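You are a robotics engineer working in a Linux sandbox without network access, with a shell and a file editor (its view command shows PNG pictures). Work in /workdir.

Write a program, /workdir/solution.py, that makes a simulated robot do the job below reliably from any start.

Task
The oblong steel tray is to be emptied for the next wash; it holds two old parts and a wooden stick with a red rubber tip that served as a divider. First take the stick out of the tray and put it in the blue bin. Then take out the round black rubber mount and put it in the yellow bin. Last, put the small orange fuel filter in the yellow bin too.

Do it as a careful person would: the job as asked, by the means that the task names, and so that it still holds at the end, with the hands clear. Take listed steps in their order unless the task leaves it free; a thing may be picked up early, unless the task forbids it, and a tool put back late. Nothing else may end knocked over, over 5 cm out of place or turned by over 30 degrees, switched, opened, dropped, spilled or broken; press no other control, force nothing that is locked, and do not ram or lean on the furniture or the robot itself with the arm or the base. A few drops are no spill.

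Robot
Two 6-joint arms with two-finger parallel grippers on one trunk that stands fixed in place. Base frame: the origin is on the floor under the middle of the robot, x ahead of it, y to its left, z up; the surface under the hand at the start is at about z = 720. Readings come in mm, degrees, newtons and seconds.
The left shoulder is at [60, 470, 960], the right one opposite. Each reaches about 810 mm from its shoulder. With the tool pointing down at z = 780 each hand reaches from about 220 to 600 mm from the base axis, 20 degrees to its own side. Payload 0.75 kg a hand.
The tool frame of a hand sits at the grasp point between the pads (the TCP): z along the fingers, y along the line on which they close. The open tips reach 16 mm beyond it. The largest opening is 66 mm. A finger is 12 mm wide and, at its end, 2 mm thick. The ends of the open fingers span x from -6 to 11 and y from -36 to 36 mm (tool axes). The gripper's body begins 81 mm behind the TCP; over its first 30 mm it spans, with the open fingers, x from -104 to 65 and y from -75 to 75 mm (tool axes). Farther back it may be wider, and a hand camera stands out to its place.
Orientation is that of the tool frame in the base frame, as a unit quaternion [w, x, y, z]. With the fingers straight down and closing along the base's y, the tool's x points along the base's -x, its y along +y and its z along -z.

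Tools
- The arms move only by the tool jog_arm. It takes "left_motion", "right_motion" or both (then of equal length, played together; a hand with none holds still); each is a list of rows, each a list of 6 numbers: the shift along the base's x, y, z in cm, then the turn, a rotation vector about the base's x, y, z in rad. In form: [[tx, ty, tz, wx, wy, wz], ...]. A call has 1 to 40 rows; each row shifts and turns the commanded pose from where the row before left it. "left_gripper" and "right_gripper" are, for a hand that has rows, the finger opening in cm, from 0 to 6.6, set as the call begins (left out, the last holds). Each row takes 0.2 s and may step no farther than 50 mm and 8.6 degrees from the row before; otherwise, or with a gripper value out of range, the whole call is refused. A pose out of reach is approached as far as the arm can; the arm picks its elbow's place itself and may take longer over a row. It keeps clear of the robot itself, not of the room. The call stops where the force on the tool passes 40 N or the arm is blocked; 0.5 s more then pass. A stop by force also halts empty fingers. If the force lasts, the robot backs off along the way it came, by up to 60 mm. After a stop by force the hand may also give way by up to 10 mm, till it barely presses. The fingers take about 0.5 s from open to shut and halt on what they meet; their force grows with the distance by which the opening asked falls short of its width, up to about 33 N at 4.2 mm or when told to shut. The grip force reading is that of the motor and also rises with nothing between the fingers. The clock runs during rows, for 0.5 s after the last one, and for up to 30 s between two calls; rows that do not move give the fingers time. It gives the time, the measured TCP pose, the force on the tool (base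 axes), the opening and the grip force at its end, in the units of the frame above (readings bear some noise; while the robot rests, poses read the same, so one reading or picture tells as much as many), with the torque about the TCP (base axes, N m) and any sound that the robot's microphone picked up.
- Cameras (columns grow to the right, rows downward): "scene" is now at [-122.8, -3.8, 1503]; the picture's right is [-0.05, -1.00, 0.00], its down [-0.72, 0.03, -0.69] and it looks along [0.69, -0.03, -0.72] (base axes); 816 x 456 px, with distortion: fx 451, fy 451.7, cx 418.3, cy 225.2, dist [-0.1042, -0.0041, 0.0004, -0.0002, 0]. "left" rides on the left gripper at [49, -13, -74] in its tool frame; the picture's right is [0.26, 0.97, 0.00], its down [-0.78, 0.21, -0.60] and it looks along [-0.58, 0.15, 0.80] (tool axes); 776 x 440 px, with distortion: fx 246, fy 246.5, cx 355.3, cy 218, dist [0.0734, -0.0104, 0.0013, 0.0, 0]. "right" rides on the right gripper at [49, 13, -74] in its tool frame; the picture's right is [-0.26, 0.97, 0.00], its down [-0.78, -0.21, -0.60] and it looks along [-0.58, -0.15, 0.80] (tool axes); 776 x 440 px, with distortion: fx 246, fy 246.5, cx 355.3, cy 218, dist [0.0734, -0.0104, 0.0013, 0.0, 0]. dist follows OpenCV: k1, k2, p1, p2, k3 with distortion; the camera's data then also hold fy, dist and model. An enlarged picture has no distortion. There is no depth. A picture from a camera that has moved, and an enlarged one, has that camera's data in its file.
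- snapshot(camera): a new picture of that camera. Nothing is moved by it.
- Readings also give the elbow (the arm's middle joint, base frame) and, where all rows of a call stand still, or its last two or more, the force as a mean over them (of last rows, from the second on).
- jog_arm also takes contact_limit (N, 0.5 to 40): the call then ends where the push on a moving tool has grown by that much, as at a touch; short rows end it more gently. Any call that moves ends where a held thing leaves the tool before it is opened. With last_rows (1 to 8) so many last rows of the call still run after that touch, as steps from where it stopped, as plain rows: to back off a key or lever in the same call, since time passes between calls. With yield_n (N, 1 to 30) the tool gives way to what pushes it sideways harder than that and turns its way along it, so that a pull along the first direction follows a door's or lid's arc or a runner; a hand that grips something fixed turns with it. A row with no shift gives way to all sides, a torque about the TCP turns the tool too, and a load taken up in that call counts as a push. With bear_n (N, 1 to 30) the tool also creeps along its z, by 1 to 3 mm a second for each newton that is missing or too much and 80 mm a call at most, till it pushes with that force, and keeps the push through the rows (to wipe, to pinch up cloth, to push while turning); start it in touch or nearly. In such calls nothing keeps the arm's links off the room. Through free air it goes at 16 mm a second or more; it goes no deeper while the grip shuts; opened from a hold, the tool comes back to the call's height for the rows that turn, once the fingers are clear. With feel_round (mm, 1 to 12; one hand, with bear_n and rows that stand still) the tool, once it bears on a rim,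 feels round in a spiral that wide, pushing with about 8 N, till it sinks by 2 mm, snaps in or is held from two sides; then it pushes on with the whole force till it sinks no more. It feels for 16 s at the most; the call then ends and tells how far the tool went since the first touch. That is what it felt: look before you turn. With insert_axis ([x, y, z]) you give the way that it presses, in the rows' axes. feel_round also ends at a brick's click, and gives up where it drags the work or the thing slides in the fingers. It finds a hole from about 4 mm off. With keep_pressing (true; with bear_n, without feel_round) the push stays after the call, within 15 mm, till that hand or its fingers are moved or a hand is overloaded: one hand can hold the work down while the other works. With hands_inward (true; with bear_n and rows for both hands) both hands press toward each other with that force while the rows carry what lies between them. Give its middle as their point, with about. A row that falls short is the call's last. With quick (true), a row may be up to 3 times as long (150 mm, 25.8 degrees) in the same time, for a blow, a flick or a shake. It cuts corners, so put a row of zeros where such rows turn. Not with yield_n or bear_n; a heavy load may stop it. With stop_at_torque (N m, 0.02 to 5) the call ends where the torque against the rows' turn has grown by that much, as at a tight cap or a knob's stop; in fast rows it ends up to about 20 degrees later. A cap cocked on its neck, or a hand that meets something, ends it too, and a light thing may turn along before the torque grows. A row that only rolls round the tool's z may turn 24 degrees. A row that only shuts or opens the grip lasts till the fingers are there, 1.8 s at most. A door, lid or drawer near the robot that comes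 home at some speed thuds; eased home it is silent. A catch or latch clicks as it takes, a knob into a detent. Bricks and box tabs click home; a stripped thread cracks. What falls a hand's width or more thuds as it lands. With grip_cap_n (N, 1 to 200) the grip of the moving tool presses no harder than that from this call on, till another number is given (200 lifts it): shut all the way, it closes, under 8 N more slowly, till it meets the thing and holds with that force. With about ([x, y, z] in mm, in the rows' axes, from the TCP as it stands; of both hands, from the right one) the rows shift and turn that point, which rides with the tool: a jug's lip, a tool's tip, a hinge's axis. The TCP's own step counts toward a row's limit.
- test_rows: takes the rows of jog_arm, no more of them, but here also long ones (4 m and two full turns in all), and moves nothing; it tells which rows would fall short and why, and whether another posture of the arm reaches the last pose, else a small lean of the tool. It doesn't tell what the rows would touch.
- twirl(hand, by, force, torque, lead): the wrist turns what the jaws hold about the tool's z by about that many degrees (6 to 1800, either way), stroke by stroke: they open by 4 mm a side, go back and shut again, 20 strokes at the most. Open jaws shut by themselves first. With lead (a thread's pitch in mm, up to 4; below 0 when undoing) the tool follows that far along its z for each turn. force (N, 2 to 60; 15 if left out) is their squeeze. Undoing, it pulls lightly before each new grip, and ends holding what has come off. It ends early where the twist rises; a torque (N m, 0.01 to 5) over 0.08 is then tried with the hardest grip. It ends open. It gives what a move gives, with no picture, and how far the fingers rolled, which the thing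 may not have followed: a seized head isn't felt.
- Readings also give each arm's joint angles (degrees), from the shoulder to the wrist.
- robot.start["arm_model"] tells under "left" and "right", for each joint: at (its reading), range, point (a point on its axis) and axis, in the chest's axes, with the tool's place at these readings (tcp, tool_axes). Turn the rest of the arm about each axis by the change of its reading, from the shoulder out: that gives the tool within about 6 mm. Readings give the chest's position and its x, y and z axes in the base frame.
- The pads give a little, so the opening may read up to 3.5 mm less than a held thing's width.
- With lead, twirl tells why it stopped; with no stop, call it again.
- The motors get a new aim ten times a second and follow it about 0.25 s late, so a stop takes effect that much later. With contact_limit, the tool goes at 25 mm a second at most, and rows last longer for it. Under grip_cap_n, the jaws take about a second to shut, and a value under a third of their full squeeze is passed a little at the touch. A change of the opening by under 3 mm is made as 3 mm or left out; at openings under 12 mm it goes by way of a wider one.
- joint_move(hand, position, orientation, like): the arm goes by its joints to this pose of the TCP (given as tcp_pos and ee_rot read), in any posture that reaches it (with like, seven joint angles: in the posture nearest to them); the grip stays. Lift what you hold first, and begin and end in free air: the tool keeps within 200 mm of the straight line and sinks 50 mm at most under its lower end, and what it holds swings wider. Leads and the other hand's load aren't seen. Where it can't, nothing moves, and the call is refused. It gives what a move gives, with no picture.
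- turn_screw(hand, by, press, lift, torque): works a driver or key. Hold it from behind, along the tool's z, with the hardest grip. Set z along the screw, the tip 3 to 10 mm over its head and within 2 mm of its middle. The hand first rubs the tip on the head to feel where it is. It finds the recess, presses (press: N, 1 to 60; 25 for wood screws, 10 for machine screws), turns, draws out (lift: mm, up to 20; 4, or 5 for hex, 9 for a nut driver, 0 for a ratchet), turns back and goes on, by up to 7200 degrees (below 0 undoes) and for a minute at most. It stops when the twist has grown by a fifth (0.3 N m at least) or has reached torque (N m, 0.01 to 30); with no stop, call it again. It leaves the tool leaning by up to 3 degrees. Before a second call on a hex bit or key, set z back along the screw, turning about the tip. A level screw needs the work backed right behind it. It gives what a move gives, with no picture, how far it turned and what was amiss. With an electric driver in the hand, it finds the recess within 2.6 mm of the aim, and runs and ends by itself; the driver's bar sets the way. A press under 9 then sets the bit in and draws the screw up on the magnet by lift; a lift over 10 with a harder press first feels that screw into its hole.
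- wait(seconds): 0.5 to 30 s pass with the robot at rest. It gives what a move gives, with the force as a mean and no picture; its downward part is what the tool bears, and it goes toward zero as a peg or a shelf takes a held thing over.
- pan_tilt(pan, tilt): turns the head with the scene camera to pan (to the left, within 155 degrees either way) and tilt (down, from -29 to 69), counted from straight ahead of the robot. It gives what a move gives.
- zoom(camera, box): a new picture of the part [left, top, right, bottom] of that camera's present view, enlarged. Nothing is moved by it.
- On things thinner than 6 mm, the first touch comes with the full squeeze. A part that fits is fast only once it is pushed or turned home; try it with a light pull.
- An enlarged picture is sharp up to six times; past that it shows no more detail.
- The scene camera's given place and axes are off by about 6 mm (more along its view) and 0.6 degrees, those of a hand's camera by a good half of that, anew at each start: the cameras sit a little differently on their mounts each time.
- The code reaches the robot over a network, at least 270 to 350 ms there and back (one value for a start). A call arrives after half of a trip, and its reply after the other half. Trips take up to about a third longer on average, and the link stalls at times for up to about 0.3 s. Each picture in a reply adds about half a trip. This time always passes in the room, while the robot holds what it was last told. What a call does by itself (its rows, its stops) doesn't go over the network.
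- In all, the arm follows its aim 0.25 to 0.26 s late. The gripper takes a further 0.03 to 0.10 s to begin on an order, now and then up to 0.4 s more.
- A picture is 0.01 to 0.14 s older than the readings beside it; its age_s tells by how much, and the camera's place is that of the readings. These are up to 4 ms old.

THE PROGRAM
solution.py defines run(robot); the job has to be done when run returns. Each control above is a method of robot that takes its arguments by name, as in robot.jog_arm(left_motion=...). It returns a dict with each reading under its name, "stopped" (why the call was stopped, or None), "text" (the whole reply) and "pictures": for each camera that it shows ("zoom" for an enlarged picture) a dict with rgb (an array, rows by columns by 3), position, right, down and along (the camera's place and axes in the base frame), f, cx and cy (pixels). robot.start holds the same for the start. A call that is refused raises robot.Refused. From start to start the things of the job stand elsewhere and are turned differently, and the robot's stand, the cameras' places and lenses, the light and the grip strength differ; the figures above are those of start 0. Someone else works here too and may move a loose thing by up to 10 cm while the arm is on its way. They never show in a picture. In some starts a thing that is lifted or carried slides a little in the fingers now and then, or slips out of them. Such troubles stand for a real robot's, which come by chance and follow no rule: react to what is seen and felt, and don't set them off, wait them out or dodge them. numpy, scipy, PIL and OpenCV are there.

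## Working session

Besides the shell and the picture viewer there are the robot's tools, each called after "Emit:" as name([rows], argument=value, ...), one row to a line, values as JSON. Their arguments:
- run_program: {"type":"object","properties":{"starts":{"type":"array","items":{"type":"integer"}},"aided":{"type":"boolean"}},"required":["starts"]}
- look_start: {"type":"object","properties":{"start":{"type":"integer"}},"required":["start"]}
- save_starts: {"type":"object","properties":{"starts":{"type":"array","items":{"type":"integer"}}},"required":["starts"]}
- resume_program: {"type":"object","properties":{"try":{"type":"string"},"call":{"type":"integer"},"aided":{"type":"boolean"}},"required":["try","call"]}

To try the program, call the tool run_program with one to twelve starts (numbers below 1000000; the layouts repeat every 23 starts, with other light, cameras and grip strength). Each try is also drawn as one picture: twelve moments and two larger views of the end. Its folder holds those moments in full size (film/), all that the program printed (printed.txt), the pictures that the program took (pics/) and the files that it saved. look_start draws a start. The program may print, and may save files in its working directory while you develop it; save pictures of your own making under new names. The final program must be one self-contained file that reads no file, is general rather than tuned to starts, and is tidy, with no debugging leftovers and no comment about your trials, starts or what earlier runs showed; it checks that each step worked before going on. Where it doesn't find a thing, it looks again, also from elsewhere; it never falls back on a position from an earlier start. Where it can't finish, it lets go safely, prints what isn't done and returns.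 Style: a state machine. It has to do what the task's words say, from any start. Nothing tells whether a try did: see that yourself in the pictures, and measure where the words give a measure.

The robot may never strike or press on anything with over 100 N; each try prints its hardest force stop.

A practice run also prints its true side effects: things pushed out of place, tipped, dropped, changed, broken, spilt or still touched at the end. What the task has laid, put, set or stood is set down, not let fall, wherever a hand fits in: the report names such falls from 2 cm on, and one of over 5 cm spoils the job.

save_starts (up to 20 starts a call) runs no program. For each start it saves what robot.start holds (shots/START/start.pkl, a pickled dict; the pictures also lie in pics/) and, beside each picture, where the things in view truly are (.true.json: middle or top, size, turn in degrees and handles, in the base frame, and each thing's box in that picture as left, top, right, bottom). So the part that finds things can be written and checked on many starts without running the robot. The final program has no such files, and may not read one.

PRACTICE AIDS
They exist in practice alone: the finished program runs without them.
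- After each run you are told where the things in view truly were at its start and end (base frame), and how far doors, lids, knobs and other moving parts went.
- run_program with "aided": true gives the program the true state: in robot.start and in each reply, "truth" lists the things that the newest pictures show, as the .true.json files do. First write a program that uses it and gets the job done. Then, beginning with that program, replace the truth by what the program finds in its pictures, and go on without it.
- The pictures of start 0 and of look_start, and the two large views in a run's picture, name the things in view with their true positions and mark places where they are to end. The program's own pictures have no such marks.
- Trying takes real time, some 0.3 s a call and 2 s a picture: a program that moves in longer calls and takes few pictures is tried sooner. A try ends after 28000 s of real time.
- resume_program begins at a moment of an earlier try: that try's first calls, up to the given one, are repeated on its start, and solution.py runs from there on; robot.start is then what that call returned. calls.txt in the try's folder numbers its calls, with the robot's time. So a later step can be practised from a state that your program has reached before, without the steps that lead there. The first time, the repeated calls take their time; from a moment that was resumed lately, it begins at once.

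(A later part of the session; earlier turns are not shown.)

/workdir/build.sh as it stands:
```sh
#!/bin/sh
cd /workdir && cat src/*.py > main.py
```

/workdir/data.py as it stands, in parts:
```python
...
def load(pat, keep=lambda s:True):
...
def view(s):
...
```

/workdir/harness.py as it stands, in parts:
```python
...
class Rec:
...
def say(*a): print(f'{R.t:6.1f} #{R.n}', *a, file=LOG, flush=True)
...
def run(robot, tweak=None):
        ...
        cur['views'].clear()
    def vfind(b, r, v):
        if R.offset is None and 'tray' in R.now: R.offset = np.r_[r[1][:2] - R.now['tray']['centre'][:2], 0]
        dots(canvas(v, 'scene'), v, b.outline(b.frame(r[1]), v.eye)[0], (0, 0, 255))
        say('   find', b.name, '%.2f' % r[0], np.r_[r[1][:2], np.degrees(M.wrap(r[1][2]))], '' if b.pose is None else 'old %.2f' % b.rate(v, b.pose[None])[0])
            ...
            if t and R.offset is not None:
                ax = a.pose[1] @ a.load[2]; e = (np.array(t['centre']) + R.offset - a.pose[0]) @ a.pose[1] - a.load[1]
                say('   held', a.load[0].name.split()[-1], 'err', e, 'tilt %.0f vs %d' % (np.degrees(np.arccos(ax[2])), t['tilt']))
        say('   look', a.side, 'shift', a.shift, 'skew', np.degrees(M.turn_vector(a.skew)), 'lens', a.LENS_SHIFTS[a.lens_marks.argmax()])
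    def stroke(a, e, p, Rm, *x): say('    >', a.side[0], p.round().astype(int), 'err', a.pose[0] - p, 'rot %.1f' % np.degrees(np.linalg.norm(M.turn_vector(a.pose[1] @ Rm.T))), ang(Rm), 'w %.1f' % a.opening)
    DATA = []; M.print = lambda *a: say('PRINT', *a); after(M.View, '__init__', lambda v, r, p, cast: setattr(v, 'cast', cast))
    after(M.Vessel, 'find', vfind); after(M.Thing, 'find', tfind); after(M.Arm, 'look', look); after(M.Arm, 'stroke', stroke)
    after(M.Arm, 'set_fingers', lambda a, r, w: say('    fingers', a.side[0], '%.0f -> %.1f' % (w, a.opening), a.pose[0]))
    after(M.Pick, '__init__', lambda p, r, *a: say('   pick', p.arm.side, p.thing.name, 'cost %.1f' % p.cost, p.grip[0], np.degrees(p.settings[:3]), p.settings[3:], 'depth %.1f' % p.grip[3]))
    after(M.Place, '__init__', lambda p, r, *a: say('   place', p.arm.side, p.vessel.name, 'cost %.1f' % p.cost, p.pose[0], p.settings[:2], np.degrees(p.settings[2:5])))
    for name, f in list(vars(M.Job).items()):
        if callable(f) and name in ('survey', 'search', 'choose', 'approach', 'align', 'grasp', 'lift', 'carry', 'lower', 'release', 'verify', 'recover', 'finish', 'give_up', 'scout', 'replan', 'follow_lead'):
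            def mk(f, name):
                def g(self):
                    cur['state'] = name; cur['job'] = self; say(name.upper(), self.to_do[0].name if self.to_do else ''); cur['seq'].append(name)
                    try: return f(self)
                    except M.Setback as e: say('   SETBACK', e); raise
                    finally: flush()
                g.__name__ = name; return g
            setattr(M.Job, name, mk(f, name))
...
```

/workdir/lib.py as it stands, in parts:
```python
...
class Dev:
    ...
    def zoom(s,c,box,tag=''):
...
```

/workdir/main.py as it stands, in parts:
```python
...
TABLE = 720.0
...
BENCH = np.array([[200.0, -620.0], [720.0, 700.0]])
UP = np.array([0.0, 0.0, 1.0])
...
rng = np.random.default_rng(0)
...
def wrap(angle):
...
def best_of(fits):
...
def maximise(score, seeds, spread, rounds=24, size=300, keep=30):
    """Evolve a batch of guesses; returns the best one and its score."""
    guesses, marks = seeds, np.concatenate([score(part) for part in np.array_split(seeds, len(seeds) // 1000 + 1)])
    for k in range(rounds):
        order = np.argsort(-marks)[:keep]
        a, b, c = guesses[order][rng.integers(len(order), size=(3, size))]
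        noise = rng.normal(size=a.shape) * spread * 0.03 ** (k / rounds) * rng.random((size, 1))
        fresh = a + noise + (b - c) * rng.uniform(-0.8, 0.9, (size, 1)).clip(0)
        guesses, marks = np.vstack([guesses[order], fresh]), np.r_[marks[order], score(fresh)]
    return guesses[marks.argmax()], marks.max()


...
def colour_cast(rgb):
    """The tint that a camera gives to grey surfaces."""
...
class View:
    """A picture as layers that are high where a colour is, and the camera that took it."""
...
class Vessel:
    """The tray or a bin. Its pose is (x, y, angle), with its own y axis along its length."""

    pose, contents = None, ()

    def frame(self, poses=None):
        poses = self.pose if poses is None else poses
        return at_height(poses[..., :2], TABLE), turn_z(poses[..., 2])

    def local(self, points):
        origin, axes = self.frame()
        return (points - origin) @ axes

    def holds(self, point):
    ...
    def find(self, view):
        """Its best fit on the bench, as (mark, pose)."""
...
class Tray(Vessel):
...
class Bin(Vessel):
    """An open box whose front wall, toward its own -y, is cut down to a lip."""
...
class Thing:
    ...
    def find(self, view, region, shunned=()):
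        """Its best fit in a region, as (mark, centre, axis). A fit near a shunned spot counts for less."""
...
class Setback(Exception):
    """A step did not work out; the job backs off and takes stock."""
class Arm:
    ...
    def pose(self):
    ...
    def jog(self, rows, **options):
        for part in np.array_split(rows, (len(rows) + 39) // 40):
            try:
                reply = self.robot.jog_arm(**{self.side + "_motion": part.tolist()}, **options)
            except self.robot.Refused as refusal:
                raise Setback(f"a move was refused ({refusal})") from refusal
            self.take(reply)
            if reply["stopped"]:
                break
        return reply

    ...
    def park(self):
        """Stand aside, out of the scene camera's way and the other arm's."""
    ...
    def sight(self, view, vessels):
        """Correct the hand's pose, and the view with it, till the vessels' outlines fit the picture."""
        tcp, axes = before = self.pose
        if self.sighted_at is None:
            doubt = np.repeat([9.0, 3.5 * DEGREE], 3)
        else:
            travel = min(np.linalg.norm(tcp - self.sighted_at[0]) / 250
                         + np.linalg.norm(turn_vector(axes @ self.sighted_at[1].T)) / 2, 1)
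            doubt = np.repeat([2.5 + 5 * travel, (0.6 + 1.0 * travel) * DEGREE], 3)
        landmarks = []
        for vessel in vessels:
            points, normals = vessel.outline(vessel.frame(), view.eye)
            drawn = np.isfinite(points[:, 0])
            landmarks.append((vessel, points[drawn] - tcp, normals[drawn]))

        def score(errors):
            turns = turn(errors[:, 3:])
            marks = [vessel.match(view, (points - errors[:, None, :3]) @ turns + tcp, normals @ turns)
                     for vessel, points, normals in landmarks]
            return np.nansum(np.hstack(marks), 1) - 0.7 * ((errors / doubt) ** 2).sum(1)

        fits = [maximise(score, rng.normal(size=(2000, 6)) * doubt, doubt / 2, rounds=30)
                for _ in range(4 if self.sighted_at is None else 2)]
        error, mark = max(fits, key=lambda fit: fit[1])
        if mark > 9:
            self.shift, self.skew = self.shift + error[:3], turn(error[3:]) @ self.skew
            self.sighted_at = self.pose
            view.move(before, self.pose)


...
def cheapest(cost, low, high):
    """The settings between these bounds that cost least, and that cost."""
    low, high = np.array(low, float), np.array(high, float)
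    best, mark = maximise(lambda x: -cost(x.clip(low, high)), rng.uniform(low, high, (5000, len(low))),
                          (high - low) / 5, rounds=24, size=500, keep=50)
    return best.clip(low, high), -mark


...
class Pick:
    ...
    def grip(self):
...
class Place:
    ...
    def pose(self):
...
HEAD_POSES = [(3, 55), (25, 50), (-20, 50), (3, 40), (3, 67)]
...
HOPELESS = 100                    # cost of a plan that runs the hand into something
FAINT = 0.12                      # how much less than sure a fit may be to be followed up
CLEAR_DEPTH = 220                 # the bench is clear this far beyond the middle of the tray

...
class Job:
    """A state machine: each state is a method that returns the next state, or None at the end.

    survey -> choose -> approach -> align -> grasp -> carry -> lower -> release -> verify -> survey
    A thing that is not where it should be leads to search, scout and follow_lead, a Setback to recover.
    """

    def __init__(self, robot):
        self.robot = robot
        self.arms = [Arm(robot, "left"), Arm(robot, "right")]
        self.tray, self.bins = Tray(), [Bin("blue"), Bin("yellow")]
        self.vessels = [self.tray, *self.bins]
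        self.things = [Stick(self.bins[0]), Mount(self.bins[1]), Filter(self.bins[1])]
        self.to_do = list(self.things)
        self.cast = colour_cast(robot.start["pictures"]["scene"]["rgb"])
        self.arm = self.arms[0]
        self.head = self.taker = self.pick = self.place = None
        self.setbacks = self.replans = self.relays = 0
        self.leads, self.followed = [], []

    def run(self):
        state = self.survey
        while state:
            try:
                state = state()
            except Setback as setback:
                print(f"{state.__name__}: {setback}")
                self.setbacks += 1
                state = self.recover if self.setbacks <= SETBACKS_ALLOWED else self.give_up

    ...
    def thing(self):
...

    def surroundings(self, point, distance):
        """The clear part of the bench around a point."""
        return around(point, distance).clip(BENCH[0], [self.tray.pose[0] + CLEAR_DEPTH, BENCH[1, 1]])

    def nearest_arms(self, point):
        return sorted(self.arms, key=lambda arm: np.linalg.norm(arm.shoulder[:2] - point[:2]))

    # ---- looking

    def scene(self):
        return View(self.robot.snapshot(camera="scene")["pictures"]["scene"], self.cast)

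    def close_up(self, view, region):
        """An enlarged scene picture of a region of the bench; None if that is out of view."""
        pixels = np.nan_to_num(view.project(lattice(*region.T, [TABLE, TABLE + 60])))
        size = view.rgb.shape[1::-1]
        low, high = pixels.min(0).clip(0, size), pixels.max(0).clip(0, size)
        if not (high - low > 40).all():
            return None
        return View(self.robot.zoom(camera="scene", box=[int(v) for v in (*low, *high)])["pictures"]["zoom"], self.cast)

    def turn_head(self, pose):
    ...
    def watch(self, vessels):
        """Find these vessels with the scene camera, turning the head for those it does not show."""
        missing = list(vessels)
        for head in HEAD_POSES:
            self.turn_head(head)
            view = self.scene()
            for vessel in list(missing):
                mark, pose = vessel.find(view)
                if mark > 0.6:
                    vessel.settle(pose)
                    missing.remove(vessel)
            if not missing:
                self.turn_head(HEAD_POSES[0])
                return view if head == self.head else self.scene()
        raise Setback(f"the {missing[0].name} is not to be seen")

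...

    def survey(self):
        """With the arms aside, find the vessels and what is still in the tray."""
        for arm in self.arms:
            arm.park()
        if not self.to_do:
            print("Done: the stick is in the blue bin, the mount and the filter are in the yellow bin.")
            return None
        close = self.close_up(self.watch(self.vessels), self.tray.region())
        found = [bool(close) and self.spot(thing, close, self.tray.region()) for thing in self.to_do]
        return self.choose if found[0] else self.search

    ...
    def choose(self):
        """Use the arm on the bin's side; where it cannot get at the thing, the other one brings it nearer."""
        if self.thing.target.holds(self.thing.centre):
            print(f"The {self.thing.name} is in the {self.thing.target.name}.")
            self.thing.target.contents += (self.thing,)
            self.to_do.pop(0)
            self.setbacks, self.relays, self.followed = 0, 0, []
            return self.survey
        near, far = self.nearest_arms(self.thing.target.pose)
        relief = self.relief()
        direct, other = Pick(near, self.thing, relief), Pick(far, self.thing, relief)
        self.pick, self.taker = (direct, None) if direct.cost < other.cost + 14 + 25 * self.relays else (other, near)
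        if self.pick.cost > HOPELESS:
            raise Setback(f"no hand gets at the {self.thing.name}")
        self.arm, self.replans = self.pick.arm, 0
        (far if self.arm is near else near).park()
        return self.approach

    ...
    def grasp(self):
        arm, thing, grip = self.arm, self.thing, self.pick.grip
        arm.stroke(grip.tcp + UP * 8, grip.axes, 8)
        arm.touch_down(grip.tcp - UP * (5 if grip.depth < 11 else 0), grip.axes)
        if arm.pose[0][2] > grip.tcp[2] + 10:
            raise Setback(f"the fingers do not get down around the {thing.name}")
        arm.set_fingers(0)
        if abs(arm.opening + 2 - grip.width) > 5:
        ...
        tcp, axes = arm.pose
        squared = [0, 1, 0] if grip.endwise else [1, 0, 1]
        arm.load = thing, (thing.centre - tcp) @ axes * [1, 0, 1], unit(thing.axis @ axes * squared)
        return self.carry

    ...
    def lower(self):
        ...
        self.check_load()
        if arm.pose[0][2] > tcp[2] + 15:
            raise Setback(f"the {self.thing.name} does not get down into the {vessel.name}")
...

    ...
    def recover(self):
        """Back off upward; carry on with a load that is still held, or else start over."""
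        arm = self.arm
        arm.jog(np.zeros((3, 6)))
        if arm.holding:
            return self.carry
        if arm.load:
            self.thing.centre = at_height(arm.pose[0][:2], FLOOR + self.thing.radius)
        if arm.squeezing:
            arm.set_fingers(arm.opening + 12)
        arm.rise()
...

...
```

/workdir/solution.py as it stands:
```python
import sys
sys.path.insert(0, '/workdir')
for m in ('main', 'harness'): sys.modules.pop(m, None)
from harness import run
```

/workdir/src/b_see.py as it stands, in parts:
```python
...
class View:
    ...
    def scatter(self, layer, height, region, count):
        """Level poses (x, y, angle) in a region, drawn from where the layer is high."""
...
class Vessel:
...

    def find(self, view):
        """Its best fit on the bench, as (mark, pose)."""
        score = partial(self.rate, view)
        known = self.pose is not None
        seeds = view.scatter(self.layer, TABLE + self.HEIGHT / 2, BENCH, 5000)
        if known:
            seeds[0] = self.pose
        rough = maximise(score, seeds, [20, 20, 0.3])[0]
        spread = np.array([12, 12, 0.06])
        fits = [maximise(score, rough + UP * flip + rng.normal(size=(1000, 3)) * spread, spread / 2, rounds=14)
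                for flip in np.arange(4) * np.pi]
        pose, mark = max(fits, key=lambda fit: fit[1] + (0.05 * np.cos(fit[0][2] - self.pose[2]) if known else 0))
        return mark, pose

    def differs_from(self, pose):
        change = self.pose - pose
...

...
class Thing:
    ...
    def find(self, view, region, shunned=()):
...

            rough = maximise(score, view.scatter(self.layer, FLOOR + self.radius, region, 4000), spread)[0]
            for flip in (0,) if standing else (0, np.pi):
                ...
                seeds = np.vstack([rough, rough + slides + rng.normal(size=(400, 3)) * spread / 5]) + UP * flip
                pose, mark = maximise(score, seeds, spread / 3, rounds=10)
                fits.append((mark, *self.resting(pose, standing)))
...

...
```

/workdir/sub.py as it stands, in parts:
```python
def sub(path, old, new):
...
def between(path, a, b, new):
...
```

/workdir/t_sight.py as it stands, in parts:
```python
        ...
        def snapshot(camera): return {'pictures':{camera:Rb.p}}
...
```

```bash
cd /workdir && head -32 runs/014_start387320/log.txt | cut -c1-150; grep -n -B8 -A3 SETBACK runs/014_start387320/log.txt | cut -c1-150; ls runs/014_start387320/ov | head -8
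```

```text
   0.0 #0 SURVEY stick
   2.6 #1     > l [ 330  470 1070] err [-1.3 -0.5  4.1] rot 0.3 yaw -0 lean 0 w 66.1
   6.9 #2     > r [ 330 -470 1070] err [ 0.9 -1.4  7.3] rot 1.2 yaw -0 lean 0 w 66.1
   8.5 #4    find tray 0.64 [372.6 120.6 179.6] 
   8.5 #4    find blue bin 1.08 [ 322.  -212.3   -1.2] 
   8.5 #4    find yellow bin 1.05 [477.2 411.9 -17.8] 
   8.5 #5    spot stick 1.11 [472.6  89.1 733.5] [ 1. -0.  0.]
   8.5 #5    spot rubber mount 0.96 [475.1  26.6 744. ] [0. 0. 1.]
   8.5 #5    spot fuel filter 1.00 [393.9  35.3 732.5] [ 1. -0.  0.]
   8.5 #5 CHOOSE stick
   8.5 #5    pick right stick cost 37.3 [415.6  87.4 743.4] [-58.3  14.3 -34.4] [-50.  10.] depth 13.1
   8.5 #5    pick left stick cost 1.9 [423.8  89.8 740.1] [14.1 -0.1 -0.2] [-48.8  26. ] depth 13.2
   8.5 #5 APPROACH stick
  18.6 #6     > l [398  90 896] err [  0.8   0.9 -10.7] rot 0.7 yaw -1 lean 0 w 66.1
  19.9 #7     > l [398  90 896] err [-0.7  1.2 -1.2] rot 0.6 yaw -1 lean 0 w 66.1
  21.8 #8     fingers l 39 -> 38.8 [397.8  92.  895.7]
  21.8 #9    look left shift [-4.6  2.7 -2.4] skew [ 1.8  2.7 -0.5] lens [-2.  1.  3.]
  21.8 #9    spot stick 1.03 [462.1  82.2 733.5] [ 1.  -0.1  0. ]
  21.8 #9 ALIGN stick
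  27.1 #10     > l [413  85 815] err [-1.8  2.1  0.7] rot 0.2 yaw -3 lean 0 w 38.8
  27.1 #11    look left shift [-5.5  5.1 -0.8] skew [1.2 2.7 0.2] lens [-3.  1.  5.]
  27.1 #11    spot stick 1.08 [460.6  81.8 733.5] [ 1.  -0.1  0. ]
  31.0 #12     > l [412  84 776] err [ 0.2  0.1 -0.6] rot 0.4 yaw -3 lean 0 w 38.8
  31.0 #13    look left shift [-5.5  5.1 -0.8] skew [1.2 2.7 0.2] lens [-2.  1.  4.]
  31.0 #13    spot stick 1.09 [459.6  80.9 733.5] [ 1.  -0.1  0. ]
  31.0 #13 GRASP stick
  34.9 #14     > l [411  84 748] err [-0.5  0.5  0.6] rot 0.6 yaw -4 lean 0 w 38.8
  36.4 #15     > l [411  84 745] err [ 0.2 -0.  -0.8] rot 0.2 yaw -4 lean 0 w 38.8
  37.9 #16     > l [411  84 741] err [ 0.4 -0.1  0.6] rot 0.2 yaw -4 lean 0 w 38.8
  39.4 #17     > l [411  84 738] err [-0.8  0.8  0. ] rot 0.3 yaw -4 lean 0 w 39.2
  40.9 #18     > l [411  84 735] err [ 0.3 -0.6  3. ] rot 0.4 yaw -4 lean 0 w 39.5
  42.3 #19     > l [411  83 739] err [-0.2 -0.1 -0.8] rot 0.4 yaw -3 lean 0 w 39.2
169- 191.6 #89 ALIGN rubber mount
170- 196.8 #90     > l [473  31 836] err [-1.4  3.3 -2.6] rot 0.9 yaw -79 lean 15 w 65.8
171- 196.8 #91    look left shift [ 0.8 16.5  5.7] skew [0.3 2.7 2.1] lens [-3.  1.  5.]
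172- 196.8 #91    spot rubber mount 0.92 [472.3  30.5 744. ] [0. 0. 1.]
173- 200.8 #92      truth mount [522.0, 103.0, 744.0] yaw -91.0 tilt 0
174- 200.8 #92     > l [472  32 797] err [-1.   0.5  0.4] rot 0.2 yaw -79 lean 15 w 65.8
175- 200.8 #93    look left shift [-0.1 18.3  5.1] skew [0.4 3.  2.8] lens [-3.  1.  5.]
176- 200.8 #93    spot rubber mount 0.66 [428.6  31.  750. ] [ 1.  -0.2  0. ]
177: 200.8 #93    SETBACK the hand does not see the rubber mount
178- 200.8 #93 PRINT align: the hand does not see the rubber mount
179- 200.8 #93 RECOVER rubber mount
180- 206.9 #95     > l [469  34 897] err [ 3.3 -3.4 -3.4] rot 0.4 yaw -78 lean 15 w 65.8
004_survey_scene.jpg
005_survey_zoom.jpg
009_approach_left.jpg
011_align_left.jpg
013_align_left.jpg
023_lower_left.jpg
025_lower_left.jpg
039_survey_scene.jpg
```

```bash
cd /workdir && python3 mont.py runs/014_start387320/ov/004_survey_scene.jpg runs/014_start387320/ov/039_survey_scene.jpg -c 2; for v in "tray" "blue bin" "yellow bin"; do echo $v; for f in runs/009_*/log.txt runs/01[0-4]_*/log.txt; do awk -v v="find $v" -v f=$f '/SURVEY/{s=1} /CHOOSE|LOWER/{s=0} s&&index($0,v){n=split(v,a," "); print $(3+n), f, $2}' $f; done | sort -n | awk '{a[NR]=$0} END{print NR; for(i=1;i<=6;i++) print "  ",a[i]; print "   med",a[int(NR/2)]}'; done
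```

```text
tray
347
   0.64 runs/014_start387320/log.txt #4
   0.72 runs/011_start56/log.txt #26
   0.73 runs/011_start56/log.txt #4
   0.73 runs/013_start56/log.txt #4
   0.76 runs/010_start46/log.txt #4
   0.76 runs/011_start54/log.txt #48
   med 0.98 runs/009_start26/log.txt #4
blue bin
347
   0.91 runs/014_start704149/log.txt #130
   0.92 runs/014_start704149/log.txt #93
   0.94 runs/014_start704149/log.txt #4
   0.94 runs/014_start704149/log.txt #46
   0.96 runs/010_start47/log.txt #125
   0.96 runs/010_start47/log.txt #86
   med 1.09 runs/011_start56/log.txt #172
yellow bin
347
   0.87 runs/014_start80460/log.txt #4
   0.88 runs/014_start80460/log.txt #44
   0.88 runs/014_start80460/log.txt #94
   0.89 runs/014_start80460/log.txt #134
   0.90 runs/009_start29/log.txt #119
   0.91 runs/014_start172945/log.txt #113
   med 1.06 runs/014_start373968/log.txt #147
```

View /workdir/v/m.png

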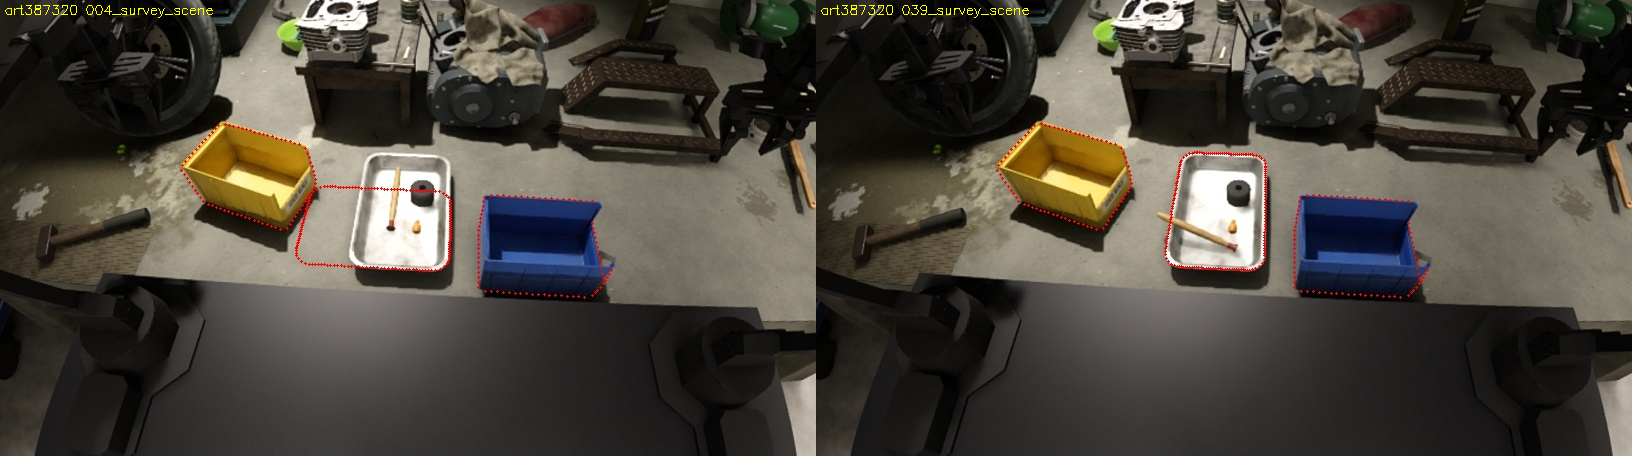

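```bash
cd /workdir && cat > t_vessel.py <<'EOF'
import re,glob,pickle,json,cv2,numpy as np,sys,time
import main as M
from multiprocessing import Pool
np.set_printoptions(precision=2,suppress=True,linewidth=200)
def pic(f):
    p=json.load(open(f[:-4]+'.json')); p['rgb']=cv2.imread(f)[...,::-1].copy(); return p
def run(d):
    calls=pickle.load(open(d+'/calls.pkl','rb')); f=sorted(glob.glob(d+'/pics/*_scene.png'))
    r=[c[2] for c in calls if c[0]=='snapshot'][0]; T={}
    for t in r['truth']:
        n=t['name'].split()[-1]
        if n=='bin': n='yellow bin' if t['centre'][1]>100 else 'blue bin'
        T[n]=t
    v=M.View(pic(f[1]),M.colour_cast(pic(f[0])['rgb'])); out=[]
    for b in (M.Tray(),M.Bin('blue'),M.Bin('yellow')):
        if len(sys.argv)>2 and sys.argv[2] not in b.name: continue
        for k in range(int(sys.argv[1])):
            t0=time.process_time(); m,p=b.find(v); t=T[b.name]; per=2 if b.name=='tray' else 1
            out.append((b.name,d[5:],m,np.linalg.norm(p[:2]-t['centre'][:2]),abs(M.wrap(per*(p[2]-np.radians(t['yaw']))))/per*57.3,time.process_time()-t0))
    return out
D={d.split('start')[1]:d for d in sorted(glob.glob('runs/009_*')+glob.glob('runs/01*_*')+glob.glob('runs/02*_*'))}
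with Pool(2) as p: R=sum(p.map(run,list(D.values())),[])
for n in ('tray','blue bin','yellow bin'):
    r=[x for x in R if x[0]==n]
    if not r: continue
    A=np.array([x[2:] for x in r]); print(n,len(r),'mark',np.percentile(A[:,0],[0,5,50]),'err',np.percentile(A[:,1],[50,95,100]),'ang',np.percentile(A[:,2],[50,95,100]),'t',A[:,3].mean().round(2))
    for x in r:
        if x[3]>20 or x[4]>4 or x[2]<0.75: print('   ',x[1],np.array(x[2:5]))
EOF
time python3 t_vessel.py 3 tray
```

```text
multiprocessing.pool.RemoteTraceback: 
"""
Traceback (most recent call last):
  File "/workdir/t_vessel.py", line 18, in run
    t0=time.process_time(); m,p=b.find(v); t=T[b.name]; per=2 if b.name=='tray' else 1
                                             ~^^^^^^^^
KeyError: 'tray'
"""

The above exception was the direct cause of the following exception:

Traceback (most recent call last):
  File "/workdir/t_vessel.py", line 22, in <module>
    with Pool(2) as p: R=sum(p.map(run,list(D.values())),[])
                             ~~~~~^^^^^^^^^^^^^^^^^^^^^^
KeyError: 'tray'

real	0m3.492s
user	0m6.245s
sys	0m0.467s
```

```bash
cd /workdir && python3 - <<'EOF'
from sub import *
sub('t_vessel.py',"""    r=[c[2] for c in calls if c[0]=='snapshot'][0]; T={}
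    for t in r['truth']:""","""    T={}
    for t in [t for c in calls for t in c[2].get('truth') or []][::-1]:""")
sub('t_vessel.py',"if len(sys.argv)>2 and","if b.name not in T or len(sys.argv)>2 and")
EOF
time python3 t_vessel.py 3 tray
```

```text
tray 168 mark [0.63 0.77 0.95] err [ 9.22 21.7  84.17] ang [ 0.34  0.94 88.76] t 0.69
    009_start29 [ 0.78 28.67  0.05]
    009_start29 [ 0.78 28.66  0.01]
    009_start29 [ 0.78 28.8   0.05]
    009_start9 [ 0.77 24.64  0.31]
    009_start9 [ 0.77 24.49  0.26]
    009_start9 [ 0.77 24.53  0.34]
    010_start3 [ 0.68 84.17 88.76]
    010_start46 [ 0.63 54.89  1.39]
    013_start56 [ 0.73 13.62  0.48]
    013_start56 [ 0.73 13.71  0.42]
    013_start56 [ 0.73 13.61  0.38]
    012_start8005 [ 0.89 21.7   0.07]
    012_start8005 [ 0.89 21.7   0.08]
    012_start8005 [ 0.89 21.69  0.08]
    014_start172945 [ 0.91 20.89  0.82]
    014_start172945 [ 0.91 20.92  0.82]
    014_start172945 [ 0.91 20.82  0.82]
    014_start46003 [ 0.82 21.16  0.31]
    014_start46003 [ 0.82 21.09  0.32]
    014_start46003 [ 0.82 21.02  0.32]
real	1m0.411s
user	1m50.883s
sys	0m8.564s
```

```bash
cd /workdir && python3 - <<'EOF'
from sub import *
between('b','''    def find(self, view):
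        """Its best fit on the bench''','''    def differs_from''','''    def find(self, view):
        """Its best fit on the bench, as (mark, pose). Each range of angles is searched by itself."""
        score = partial(self.rate, view)
        spread, known = np.array([12, 12, 0.06]), self.pose is not None
        seeds = view.scatter(self.layer, TABLE + self.HEIGHT / 2, BENCH, 12000)
        rough = [maximise(score, sector, 2 * spread, rounds=12, size=120, keep=20)
                 for sector in np.split(seeds[seeds[:, 2].argsort()], 8)]
        starts = [best_of(rough)[1] + UP * flip for flip in np.arange(4) * np.pi] + [self.pose] * known
        fits = [maximise(score, start + rng.normal(size=(800, 3)) * spread, spread / 2, rounds=14, size=200)
                for start in starts]
        return max(fits, key=lambda fit: fit[0] + (0.05 * np.cos(fit[1][2] - self.pose[2]) if known else 0))

''')
# maximise returns (mark, best) like every other fit
sub('a','returns the best one and its score','returns the best score and the guess that got it')
sub('a','return guesses[marks.argmax()], marks.max()','return marks.max(), guesses[marks.argmax()]')
sub('b','region, 4000), spread)[0]','region, 4000), spread)[1]')
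sub('b','pose, mark = maximise(score, seeds, spread / 3','mark, pose = maximise(score, seeds, spread / 3')
sub('c','error, mark = max(fits, key=lambda fit: fit[1])','mark, error = best_of(fits)')
sub('d','best, mark = maximise(','mark, best = maximise(')
EOF
./build.sh; time python3 t_vessel.py 6 tray | uniq -w 18
```

```text
tray 336 mark [0.73 0.77 0.95] err [ 9.09 21.55 28.76] ang [0.35 0.9  1.11] t 0.89
    009_start29 [ 0.78 28.7   0.01]
    009_start9 [ 0.77 24.6   0.29]
    013_start56 [ 0.73 13.61  0.37]
    012_start8005 [ 0.89 21.66  0.06]
    014_start172945 [ 0.91 20.84  0.82]
    014_start46003 [ 0.82 21.2   0.32]
real	2m33.496s
user	4m34.435s
sys	0m28.988s
```

```bash
cd /workdir && time python3 t_vessel.py 2 bin | uniq -w 18
```

```text
blue bin 112 mark [0.94 0.99 1.11] err [ 9.56 21.68 23.5 ] ang [0.68 1.94 2.31] t 0.92
    009_start29 [ 1.06 22.45  0.74]
    012_start8005 [ 1.   21.06  0.57]
    014_start172945 [ 1.11 23.44  1.04]
    014_start704149 [ 0.94 23.07  2.14]
yellow bin 112 mark [0.87 0.94 1.08] err [ 8.6  18.59 23.04] ang [0.51 1.47 2.14] t 0.92
    014_start172945 [ 0.91 23.04  1.5 ]
real	1m46.880s
user	3m28.987s
sys	0m2.330s
```

```bash
cd /workdir && python3 mont.py runs/013_start56/ov/004_survey_scene.jpg runs/009_start29/ov/004_survey_scene.jpg runs/009_start9/ov/004_survey_scene.jpg runs/010_start46/ov/004_survey_scene.jpg -c 2
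```

```text
(no output)
```

View /workdir/v/m.png

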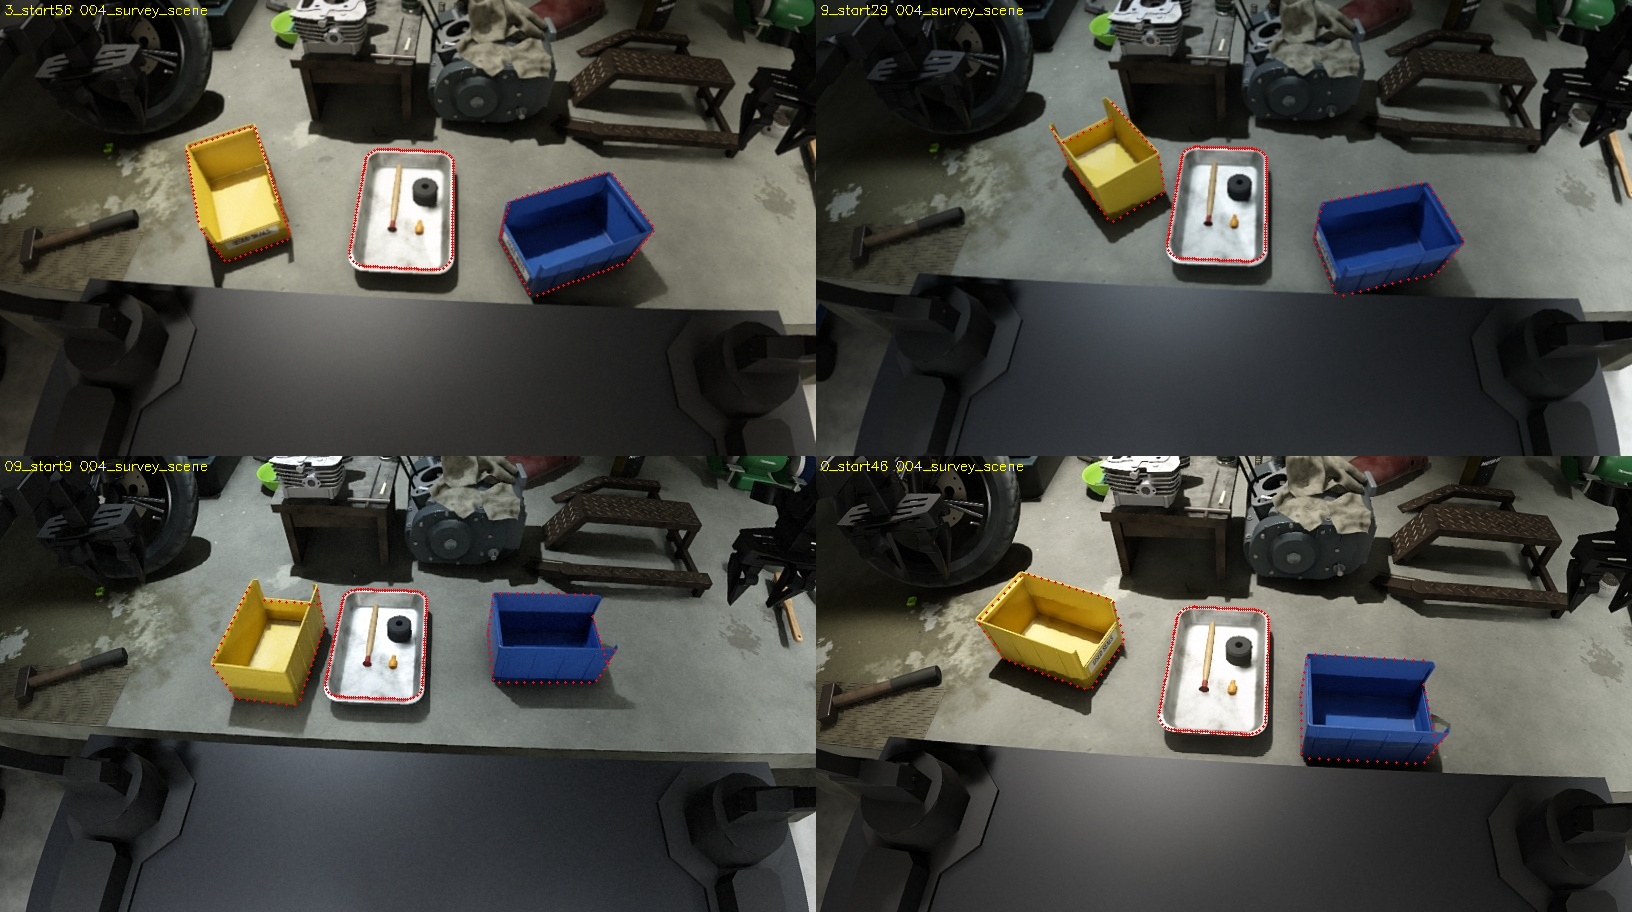

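```bash
cd /workdir && cat > t_gauge.py <<'EOF'
import re,glob,pickle,json,cv2,numpy as np,sys,time
import main as M
from multiprocessing import Pool
np.set_printoptions(precision=2,suppress=True,linewidth=200)
def pic(f):
    p=json.load(open(f[:-4]+'.json')); p['rgb']=cv2.imread(f)[...,::-1].copy(); return p
ER=np.arange(-24,25,6)
def run(d):
    calls=pickle.load(open(d+'/calls.pkl','rb')); f=sorted(glob.glob(d+'/pics/*_scene.png')); T={}
    for t in [t for c in calls for t in c[2].get('truth') or []][::-1]:
        n=t['name'].split()[-1]
        if n=='bin': n='yellow bin' if t['centre'][1]>100 else 'blue bin'
        T[n]=t
    if 'tray' not in T: return None
    v=M.View(pic(f[1]),M.colour_cast(pic(f[0])['rgb'])); eye=v.eye; V=M.Tray(),M.Bin('blue'),M.Bin('yellow')
    mk=[]
    for e in ER: v.eye=eye+M.UP*e; mk.append(V[0].find(v)[0])
    best=ER[np.argmax(np.array(mk)-5e-5*ER**2)]; out=[best]
    for e in (0,best):
        v.eye=eye+M.UP*e; F=[b.find(v) for b in V]; P=np.array([x[1][:2] for x in F]); Q=np.array([T[b.name]['centre'][:2] for b in V])
        out+=[x[0] for x in F]+[np.linalg.norm(P[i]-P[0])-np.linalg.norm(Q[i]-Q[0]) for i in (1,2)]+[np.linalg.norm(P[0]-Q[0])]
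    return out
D={d.split('start')[1]:d for d in sorted(glob.glob('runs/009_*')+glob.glob('runs/01*_*'))}
with Pool(2) as p: R=np.array([r for r in p.map(run,list(D.values())) if r])
print(len(R),'best',np.percentile(R[:,0],[0,10,50,90,100]))
for A in (R[:,1:7],R[:,7:]): print('min',A[:,:3].min(0),'med',np.median(A[:,:3],0),'dist mean',A[:,3:5].mean(0),'sd',A[:,3:5].std(0),'max',abs(A[:,3:5]).max(0),'abs',np.percentile(A[:,5],[50,100]))
EOF
time python3 t_gauge.py
```

```text
56 best [-24. -18.  -6.   0.   6.]
min [0.73 0.94 0.87] med [0.95 1.11 1.08] dist mean [ 1.22 -2.22] sd [3.54 2.89] max [8.88 9.13] abs [ 9.1 28.7]
min [0.88 0.93 0.89] med [0.98 1.1  1.08] dist mean [-2.73 -4.77] sd [2.05 2.13] max [8.96 9.35] abs [ 8.76 20.26]
real	6m27.892s
user	11m53.098s
sys	0m54.656s
```

```bash
cd /workdir && sed -n '/DROP rubber/,$p' runs/013_start52/log.txt | grep -E "spot|FOLLOW|pick|SETB|APPRO" | cut -c1-120 | head -40; ls runs/013_start52/ov | sed -n '/search/,$p' | head -14 | tr '\n' ' '
```

```text
 285.7 #137    SETBACK the left arm stopped: the held thing left the tool
 294.4 #143    spot rubber mount 0.63 [567.7 144.1 750. ] [-0.1  1.   0. ]
 294.4 #143    spot fuel filter 0.98 [435.9  29.2 732.5] [-0.6 -0.8  0. ]
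 294.4 #145    spot rubber mount 0.72 [536.7 172.6 750. ] [ 0. -1.  0.]
 305.0 #147    spot rubber mount 0.71 [524.4 176.  750. ] [0.1 1.  0. ]
 308.5 #149    spot rubber mount 0.79 [533.2 175.1 750. ] [0. 1. 0.]
 312.8 #151    spot rubber mount 0.74 [275.3  25.1 750. ] [ 0.8 -0.6  0. ]
 317.4 #153    spot rubber mount 0.68 [411.2 186.4 750. ] [-1.  0.  0.]
 322.4 #155    spot rubber mount 0.68 [384.9 -74.1 750. ] [-0.5  0.9  0. ]
 325.8 #157    spot rubber mount 0.70 [409.5 -47.8 750. ] [-0.9  0.4  0. ]
 330.8 #159    spot rubber mount 0.72 [541.2 177.1 750. ] [-0. -1.  0.]
 334.1 #161    spot rubber mount 0.36 [442.2 409.1 744. ] [0. 0. 1.]
 340.2 #163    spot rubber mount 0.69 [283.4 -15.5 744. ] [0. 0. 1.]
 347.3 #166    spot rubber mount 0.66 [356.7 284.1 750. ] [-0.6 -0.8  0. ]
 347.3 #166 FOLLOW_LEAD rubber mount
 347.3 #166    pick left rubber mount cost 21.9 [533.1 174.3 754.9] [111.2  -1.5 -10.1] [ 0. 10.] depth 54.0
 347.3 #166    pick right rubber mount cost 373.5 [533.2 172.3 754.1] [ 67.9   0.  -34.4] [ 0. 26.] depth 54.0
 347.3 #166 APPROACH rubber mount
 358.7 #169    spot rubber mount 0.65 [540.  172.7 750. ] [-0.  1.  0.]
 358.7 #169    SETBACK the hand does not see the rubber mount
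 368.3 #174    spot rubber mount 0.63 [567.6 143.9 750. ] [-0.1  1.   0. ]
 368.3 #174    spot fuel filter 0.98 [435.9  29.2 732.5] [-0.6 -0.8  0. ]
 368.3 #176    spot rubber mount 0.66 [614.  121.7 750. ] [-0.2  1.   0. ]
 380.5 #179    spot rubber mount 0.69 [540.7 174.2 750. ] [0. 1. 0.]
 383.7 #181    spot rubber mount 0.69 [539.9 175.1 750. ] [0. 1. 0.]
 387.9 #183    spot rubber mount 0.65 [421. 204. 750.] [0.8 0.6 0. ]
 392.2 #185    spot rubber mount 0.67 [412.7 -40.2 750. ] [-1.   0.2  0. ]
 397.3 #187    spot rubber mount 0.52 [641.3 203.8 750. ] [-0.1 -1.   0. ]
 402.4 #189    spot rubber mount 0.66 [430.7 -28.5 750. ] [ 0.8 -0.7  0. ]
 407.5 #191    spot rubber mount 0.50 [644.2 242.4 750. ] [0.8 0.6 0. ]
 411.1 #193    spot rubber mount 0.62 [636.9 205.  750. ] [-0.7 -0.7  0. ]
 417.1 #195    spot rubber mount 0.58 [333.3  14.1 744. ] [0. 0. 1.]
 423.8 #198    spot rubber mount 0.64 [361.8 289.1 750. ] [-0.7 -0.7  0. ]
 423.8 #198 FOLLOW_LEAD rubber mount
 423.8 #198    pick left rubber mount cost 25.9 [539.5 174.2 754.9] [106.1  -4.5 -10.7] [ 0. 26.] depth 54.0
 423.8 #198    pick right rubber mount cost 380.7 [539.8 172.3 754.1] [108.7   0.  -34.4] [ 0. 26.] depth 54.0
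 423.8 #198 APPROACH rubber mount
 432.3 #200    spot rubber mount 0.65 [539.  173.3 750. ] [-0.  1.  0.]
 432.3 #200    SETBACK the hand does not see the rubber mount
 441.9 #205    spot rubber mount 0.63 [567.7 144.  750. ] [-0.1  1.   0. ]
145_search_zoom.jpg 147_scout_left.jpg 149_scout_left.jpg 151_scout_left.jpg 153_scout_left.jpg 155_scout_left.jpg 157_scout_left.jpg 159_scout_left.jpg 161_scout_left.jpg 163_scout_left.jpg 166_scout_left.jpg 169_approach_left.jpg 173_survey_scene.jpg 174_survey_zoom.jpg 
```

```bash
cd /workdir && python3 - <<'EOF'
from sub import *
sub('harness.py',"p.grip[3])","p.grip.depth + 100 * p.grip.endwise)")
sub('harness.py',"('survey', 'search',","('gauge', 'survey', 'search',")
sub('harness.py',"if R.offset is None and 'tray' in R.now:","if R.offset is None and 'tray' in R.now and cur['state'] == 'survey':")
sub('harness.py',"""    def vfind(b, r, v):
""","""    def vfind(b, r, v):
        if cur['state'] == 'gauge': return say('   gauge %.2f' % r[0], v.eye)
""")
sub('e','FAINT = 0.12 ','FAINT = 0.2  ')
sub('e','''        state = self.survey
        while''','''        state = self.gauge
        while''')
sub('e','''    survey -> choose -> approach -> align -> grasp -> carry -> lower -> release -> verify -> survey
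''','''    gauge -> survey -> choose -> approach -> align -> grasp -> carry -> lower -> release -> verify -> survey
''')
sub('e','''        self.setbacks = self.replans = self.relays = 0
        self.leads''','''        self.eye_shift = np.zeros(3)
        self.setbacks = self.replans = self.relays = self.jams = 0
        self.leads''')
sub('e','''    def scene(self):
        return View(self.robot.snapshot(camera="scene")["pictures"]["scene"], self.cast)
''','''    def head_view(self, picture):
        view = View(picture, self.cast)
        view.eye += self.eye_shift
        return view

    def scene(self):
        return self.head_view(self.robot.snapshot(camera="scene")["pictures"]["scene"])
''')
sub('e','''        return View(self.robot.zoom(camera="scene", box=[int(v) for v in (*low, *high)])["pictures"]["zoom"], self.cast)''',
'''        return self.head_view(self.robot.zoom(camera="scene", box=[int(v) for v in (*low, *high)])["pictures"]["zoom"])''')
sub('e','''    def survey(self):
        """With the arms aside, find the vessels and what is still in the tray."""
        for arm in self.arms:
            arm.park()
''','''    def gauge(self):
        """The scene camera's height is known only roughly: take the one from which the tray has its true size."""
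        self.park_arms()
        self.turn_head(HEAD_POSES[0])
        view, fits = self.scene(), []
        eye = view.eye
        for rise in range(-24, 25, 6):
            view.eye = eye + UP * (rise - GLARE)
            fits.append((self.tray.find(view)[0] - 5e-5 * rise ** 2, rise))
        mark, rise = best_of(fits)
        if mark > Vessel.SURE:
            self.eye_shift = UP * rise
        return self.survey

    def survey(self):
        """With the arms aside, find the vessels and what is still in the tray."""
        self.park_arms()
''')
sub('e','''    # ---- looking
''','''    def park_arms(self):
        for arm in self.arms:
            arm.park()

    # ---- looking
''')
sub('e','if mark > 0.6:','if mark > vessel.SURE:')
sub('b','''    pose, contents = None, ()
''','''    pose, contents = None, ()
    SURE = 0.6                    # a fit that gets a higher mark is believed
''')
sub('e','''CLEAR_DEPTH =''','''GLARE = 5                         # the tray's bright rim makes it look this much nearer than it is
CLEAR_DEPTH =''')
# jams
sub('e','''        if arm.pose[0][2] > tcp[2] + 15:''','''        if arm.pose[0][2] > tcp[2] + (15 if vessel in self.bins else 30):''')
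sub('e','''        """Back off upward; carry on with a load that is still held, or else start over."""''','''        """Back off upward and start over. A load is tried once more, then taken back to the tray for a new grip."""''')
sub('e','''        if arm.holding:
            return self.carry
''','''        if arm.holding:
            self.jams += 1
            if self.jams > 2:
                self.taker = self.taker or arm
            return self.carry
''')
sub('e','''        arm.load = thing, (thing.centre''','''        self.jams = 0
        arm.load = thing, (thing.centre''')
sub('e','A load is tried once more, then taken back to the tray for a new grip.','A load that keeps jamming goes back to the tray for a new grip.')
EOF
./build.sh; grep -n "settle\|def watch" -A0 src/e_job.py; python3 -c "import main"; awk 'length>120{print FILENAME": "FNR}' main.py
```

```text
89:    def watch(self, vessels):
--
98:                    vessel.settle(pose)
--
137:                vessel.settle(pose)
```

```bash
cd /workdir && python3 - <<'EOF'
from sub import *
sub('e','self.jams > 2','self.jams > 1')
sub('e','25 * self.relays else','25 * self.relays ** 2 else')
sub('e','''        self.pick, self.taker = (direct, None) if direct.cost < other.cost + 14 + 25 * self.relays ** 2 else (other, near)
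''','''        detour = 14 + 25 * self.relays ** 2
        self.pick, self.taker = (direct, None) if direct.cost < other.cost + detour else (other, near)
''')
sub('c','''            try:
                reply = self.robot.jog_arm(**{self.side + "_motion": part.tolist()}, **options)
            except self.robot.Refused as refusal:
                raise Setback(f"a move was refused ({refusal})") from refusal
''','''            reply = self.robot.jog_arm(**{self.side + "_motion": part.tolist()}, **options)
''')
sub('e','''            except Setback as setback:
                print(f"{state''','''            except (Setback, self.robot.Refused) as setback:
                print(f"{state''')
sub('e','''        except Setback as setback:
            print(f"give_up''','''        except (Setback, self.robot.Refused) as setback:
            print(f"give_up''')
EOF
./build.sh; awk 'length>120{print FILENAME": "FNR}' main.py; cp dev_drop.py solution.py; python3 -c "print([s%23 for s in (52,57,58,59,60,69,70,71)])"
```

```text
[6, 11, 12, 13, 14, 0, 1, 2]
```

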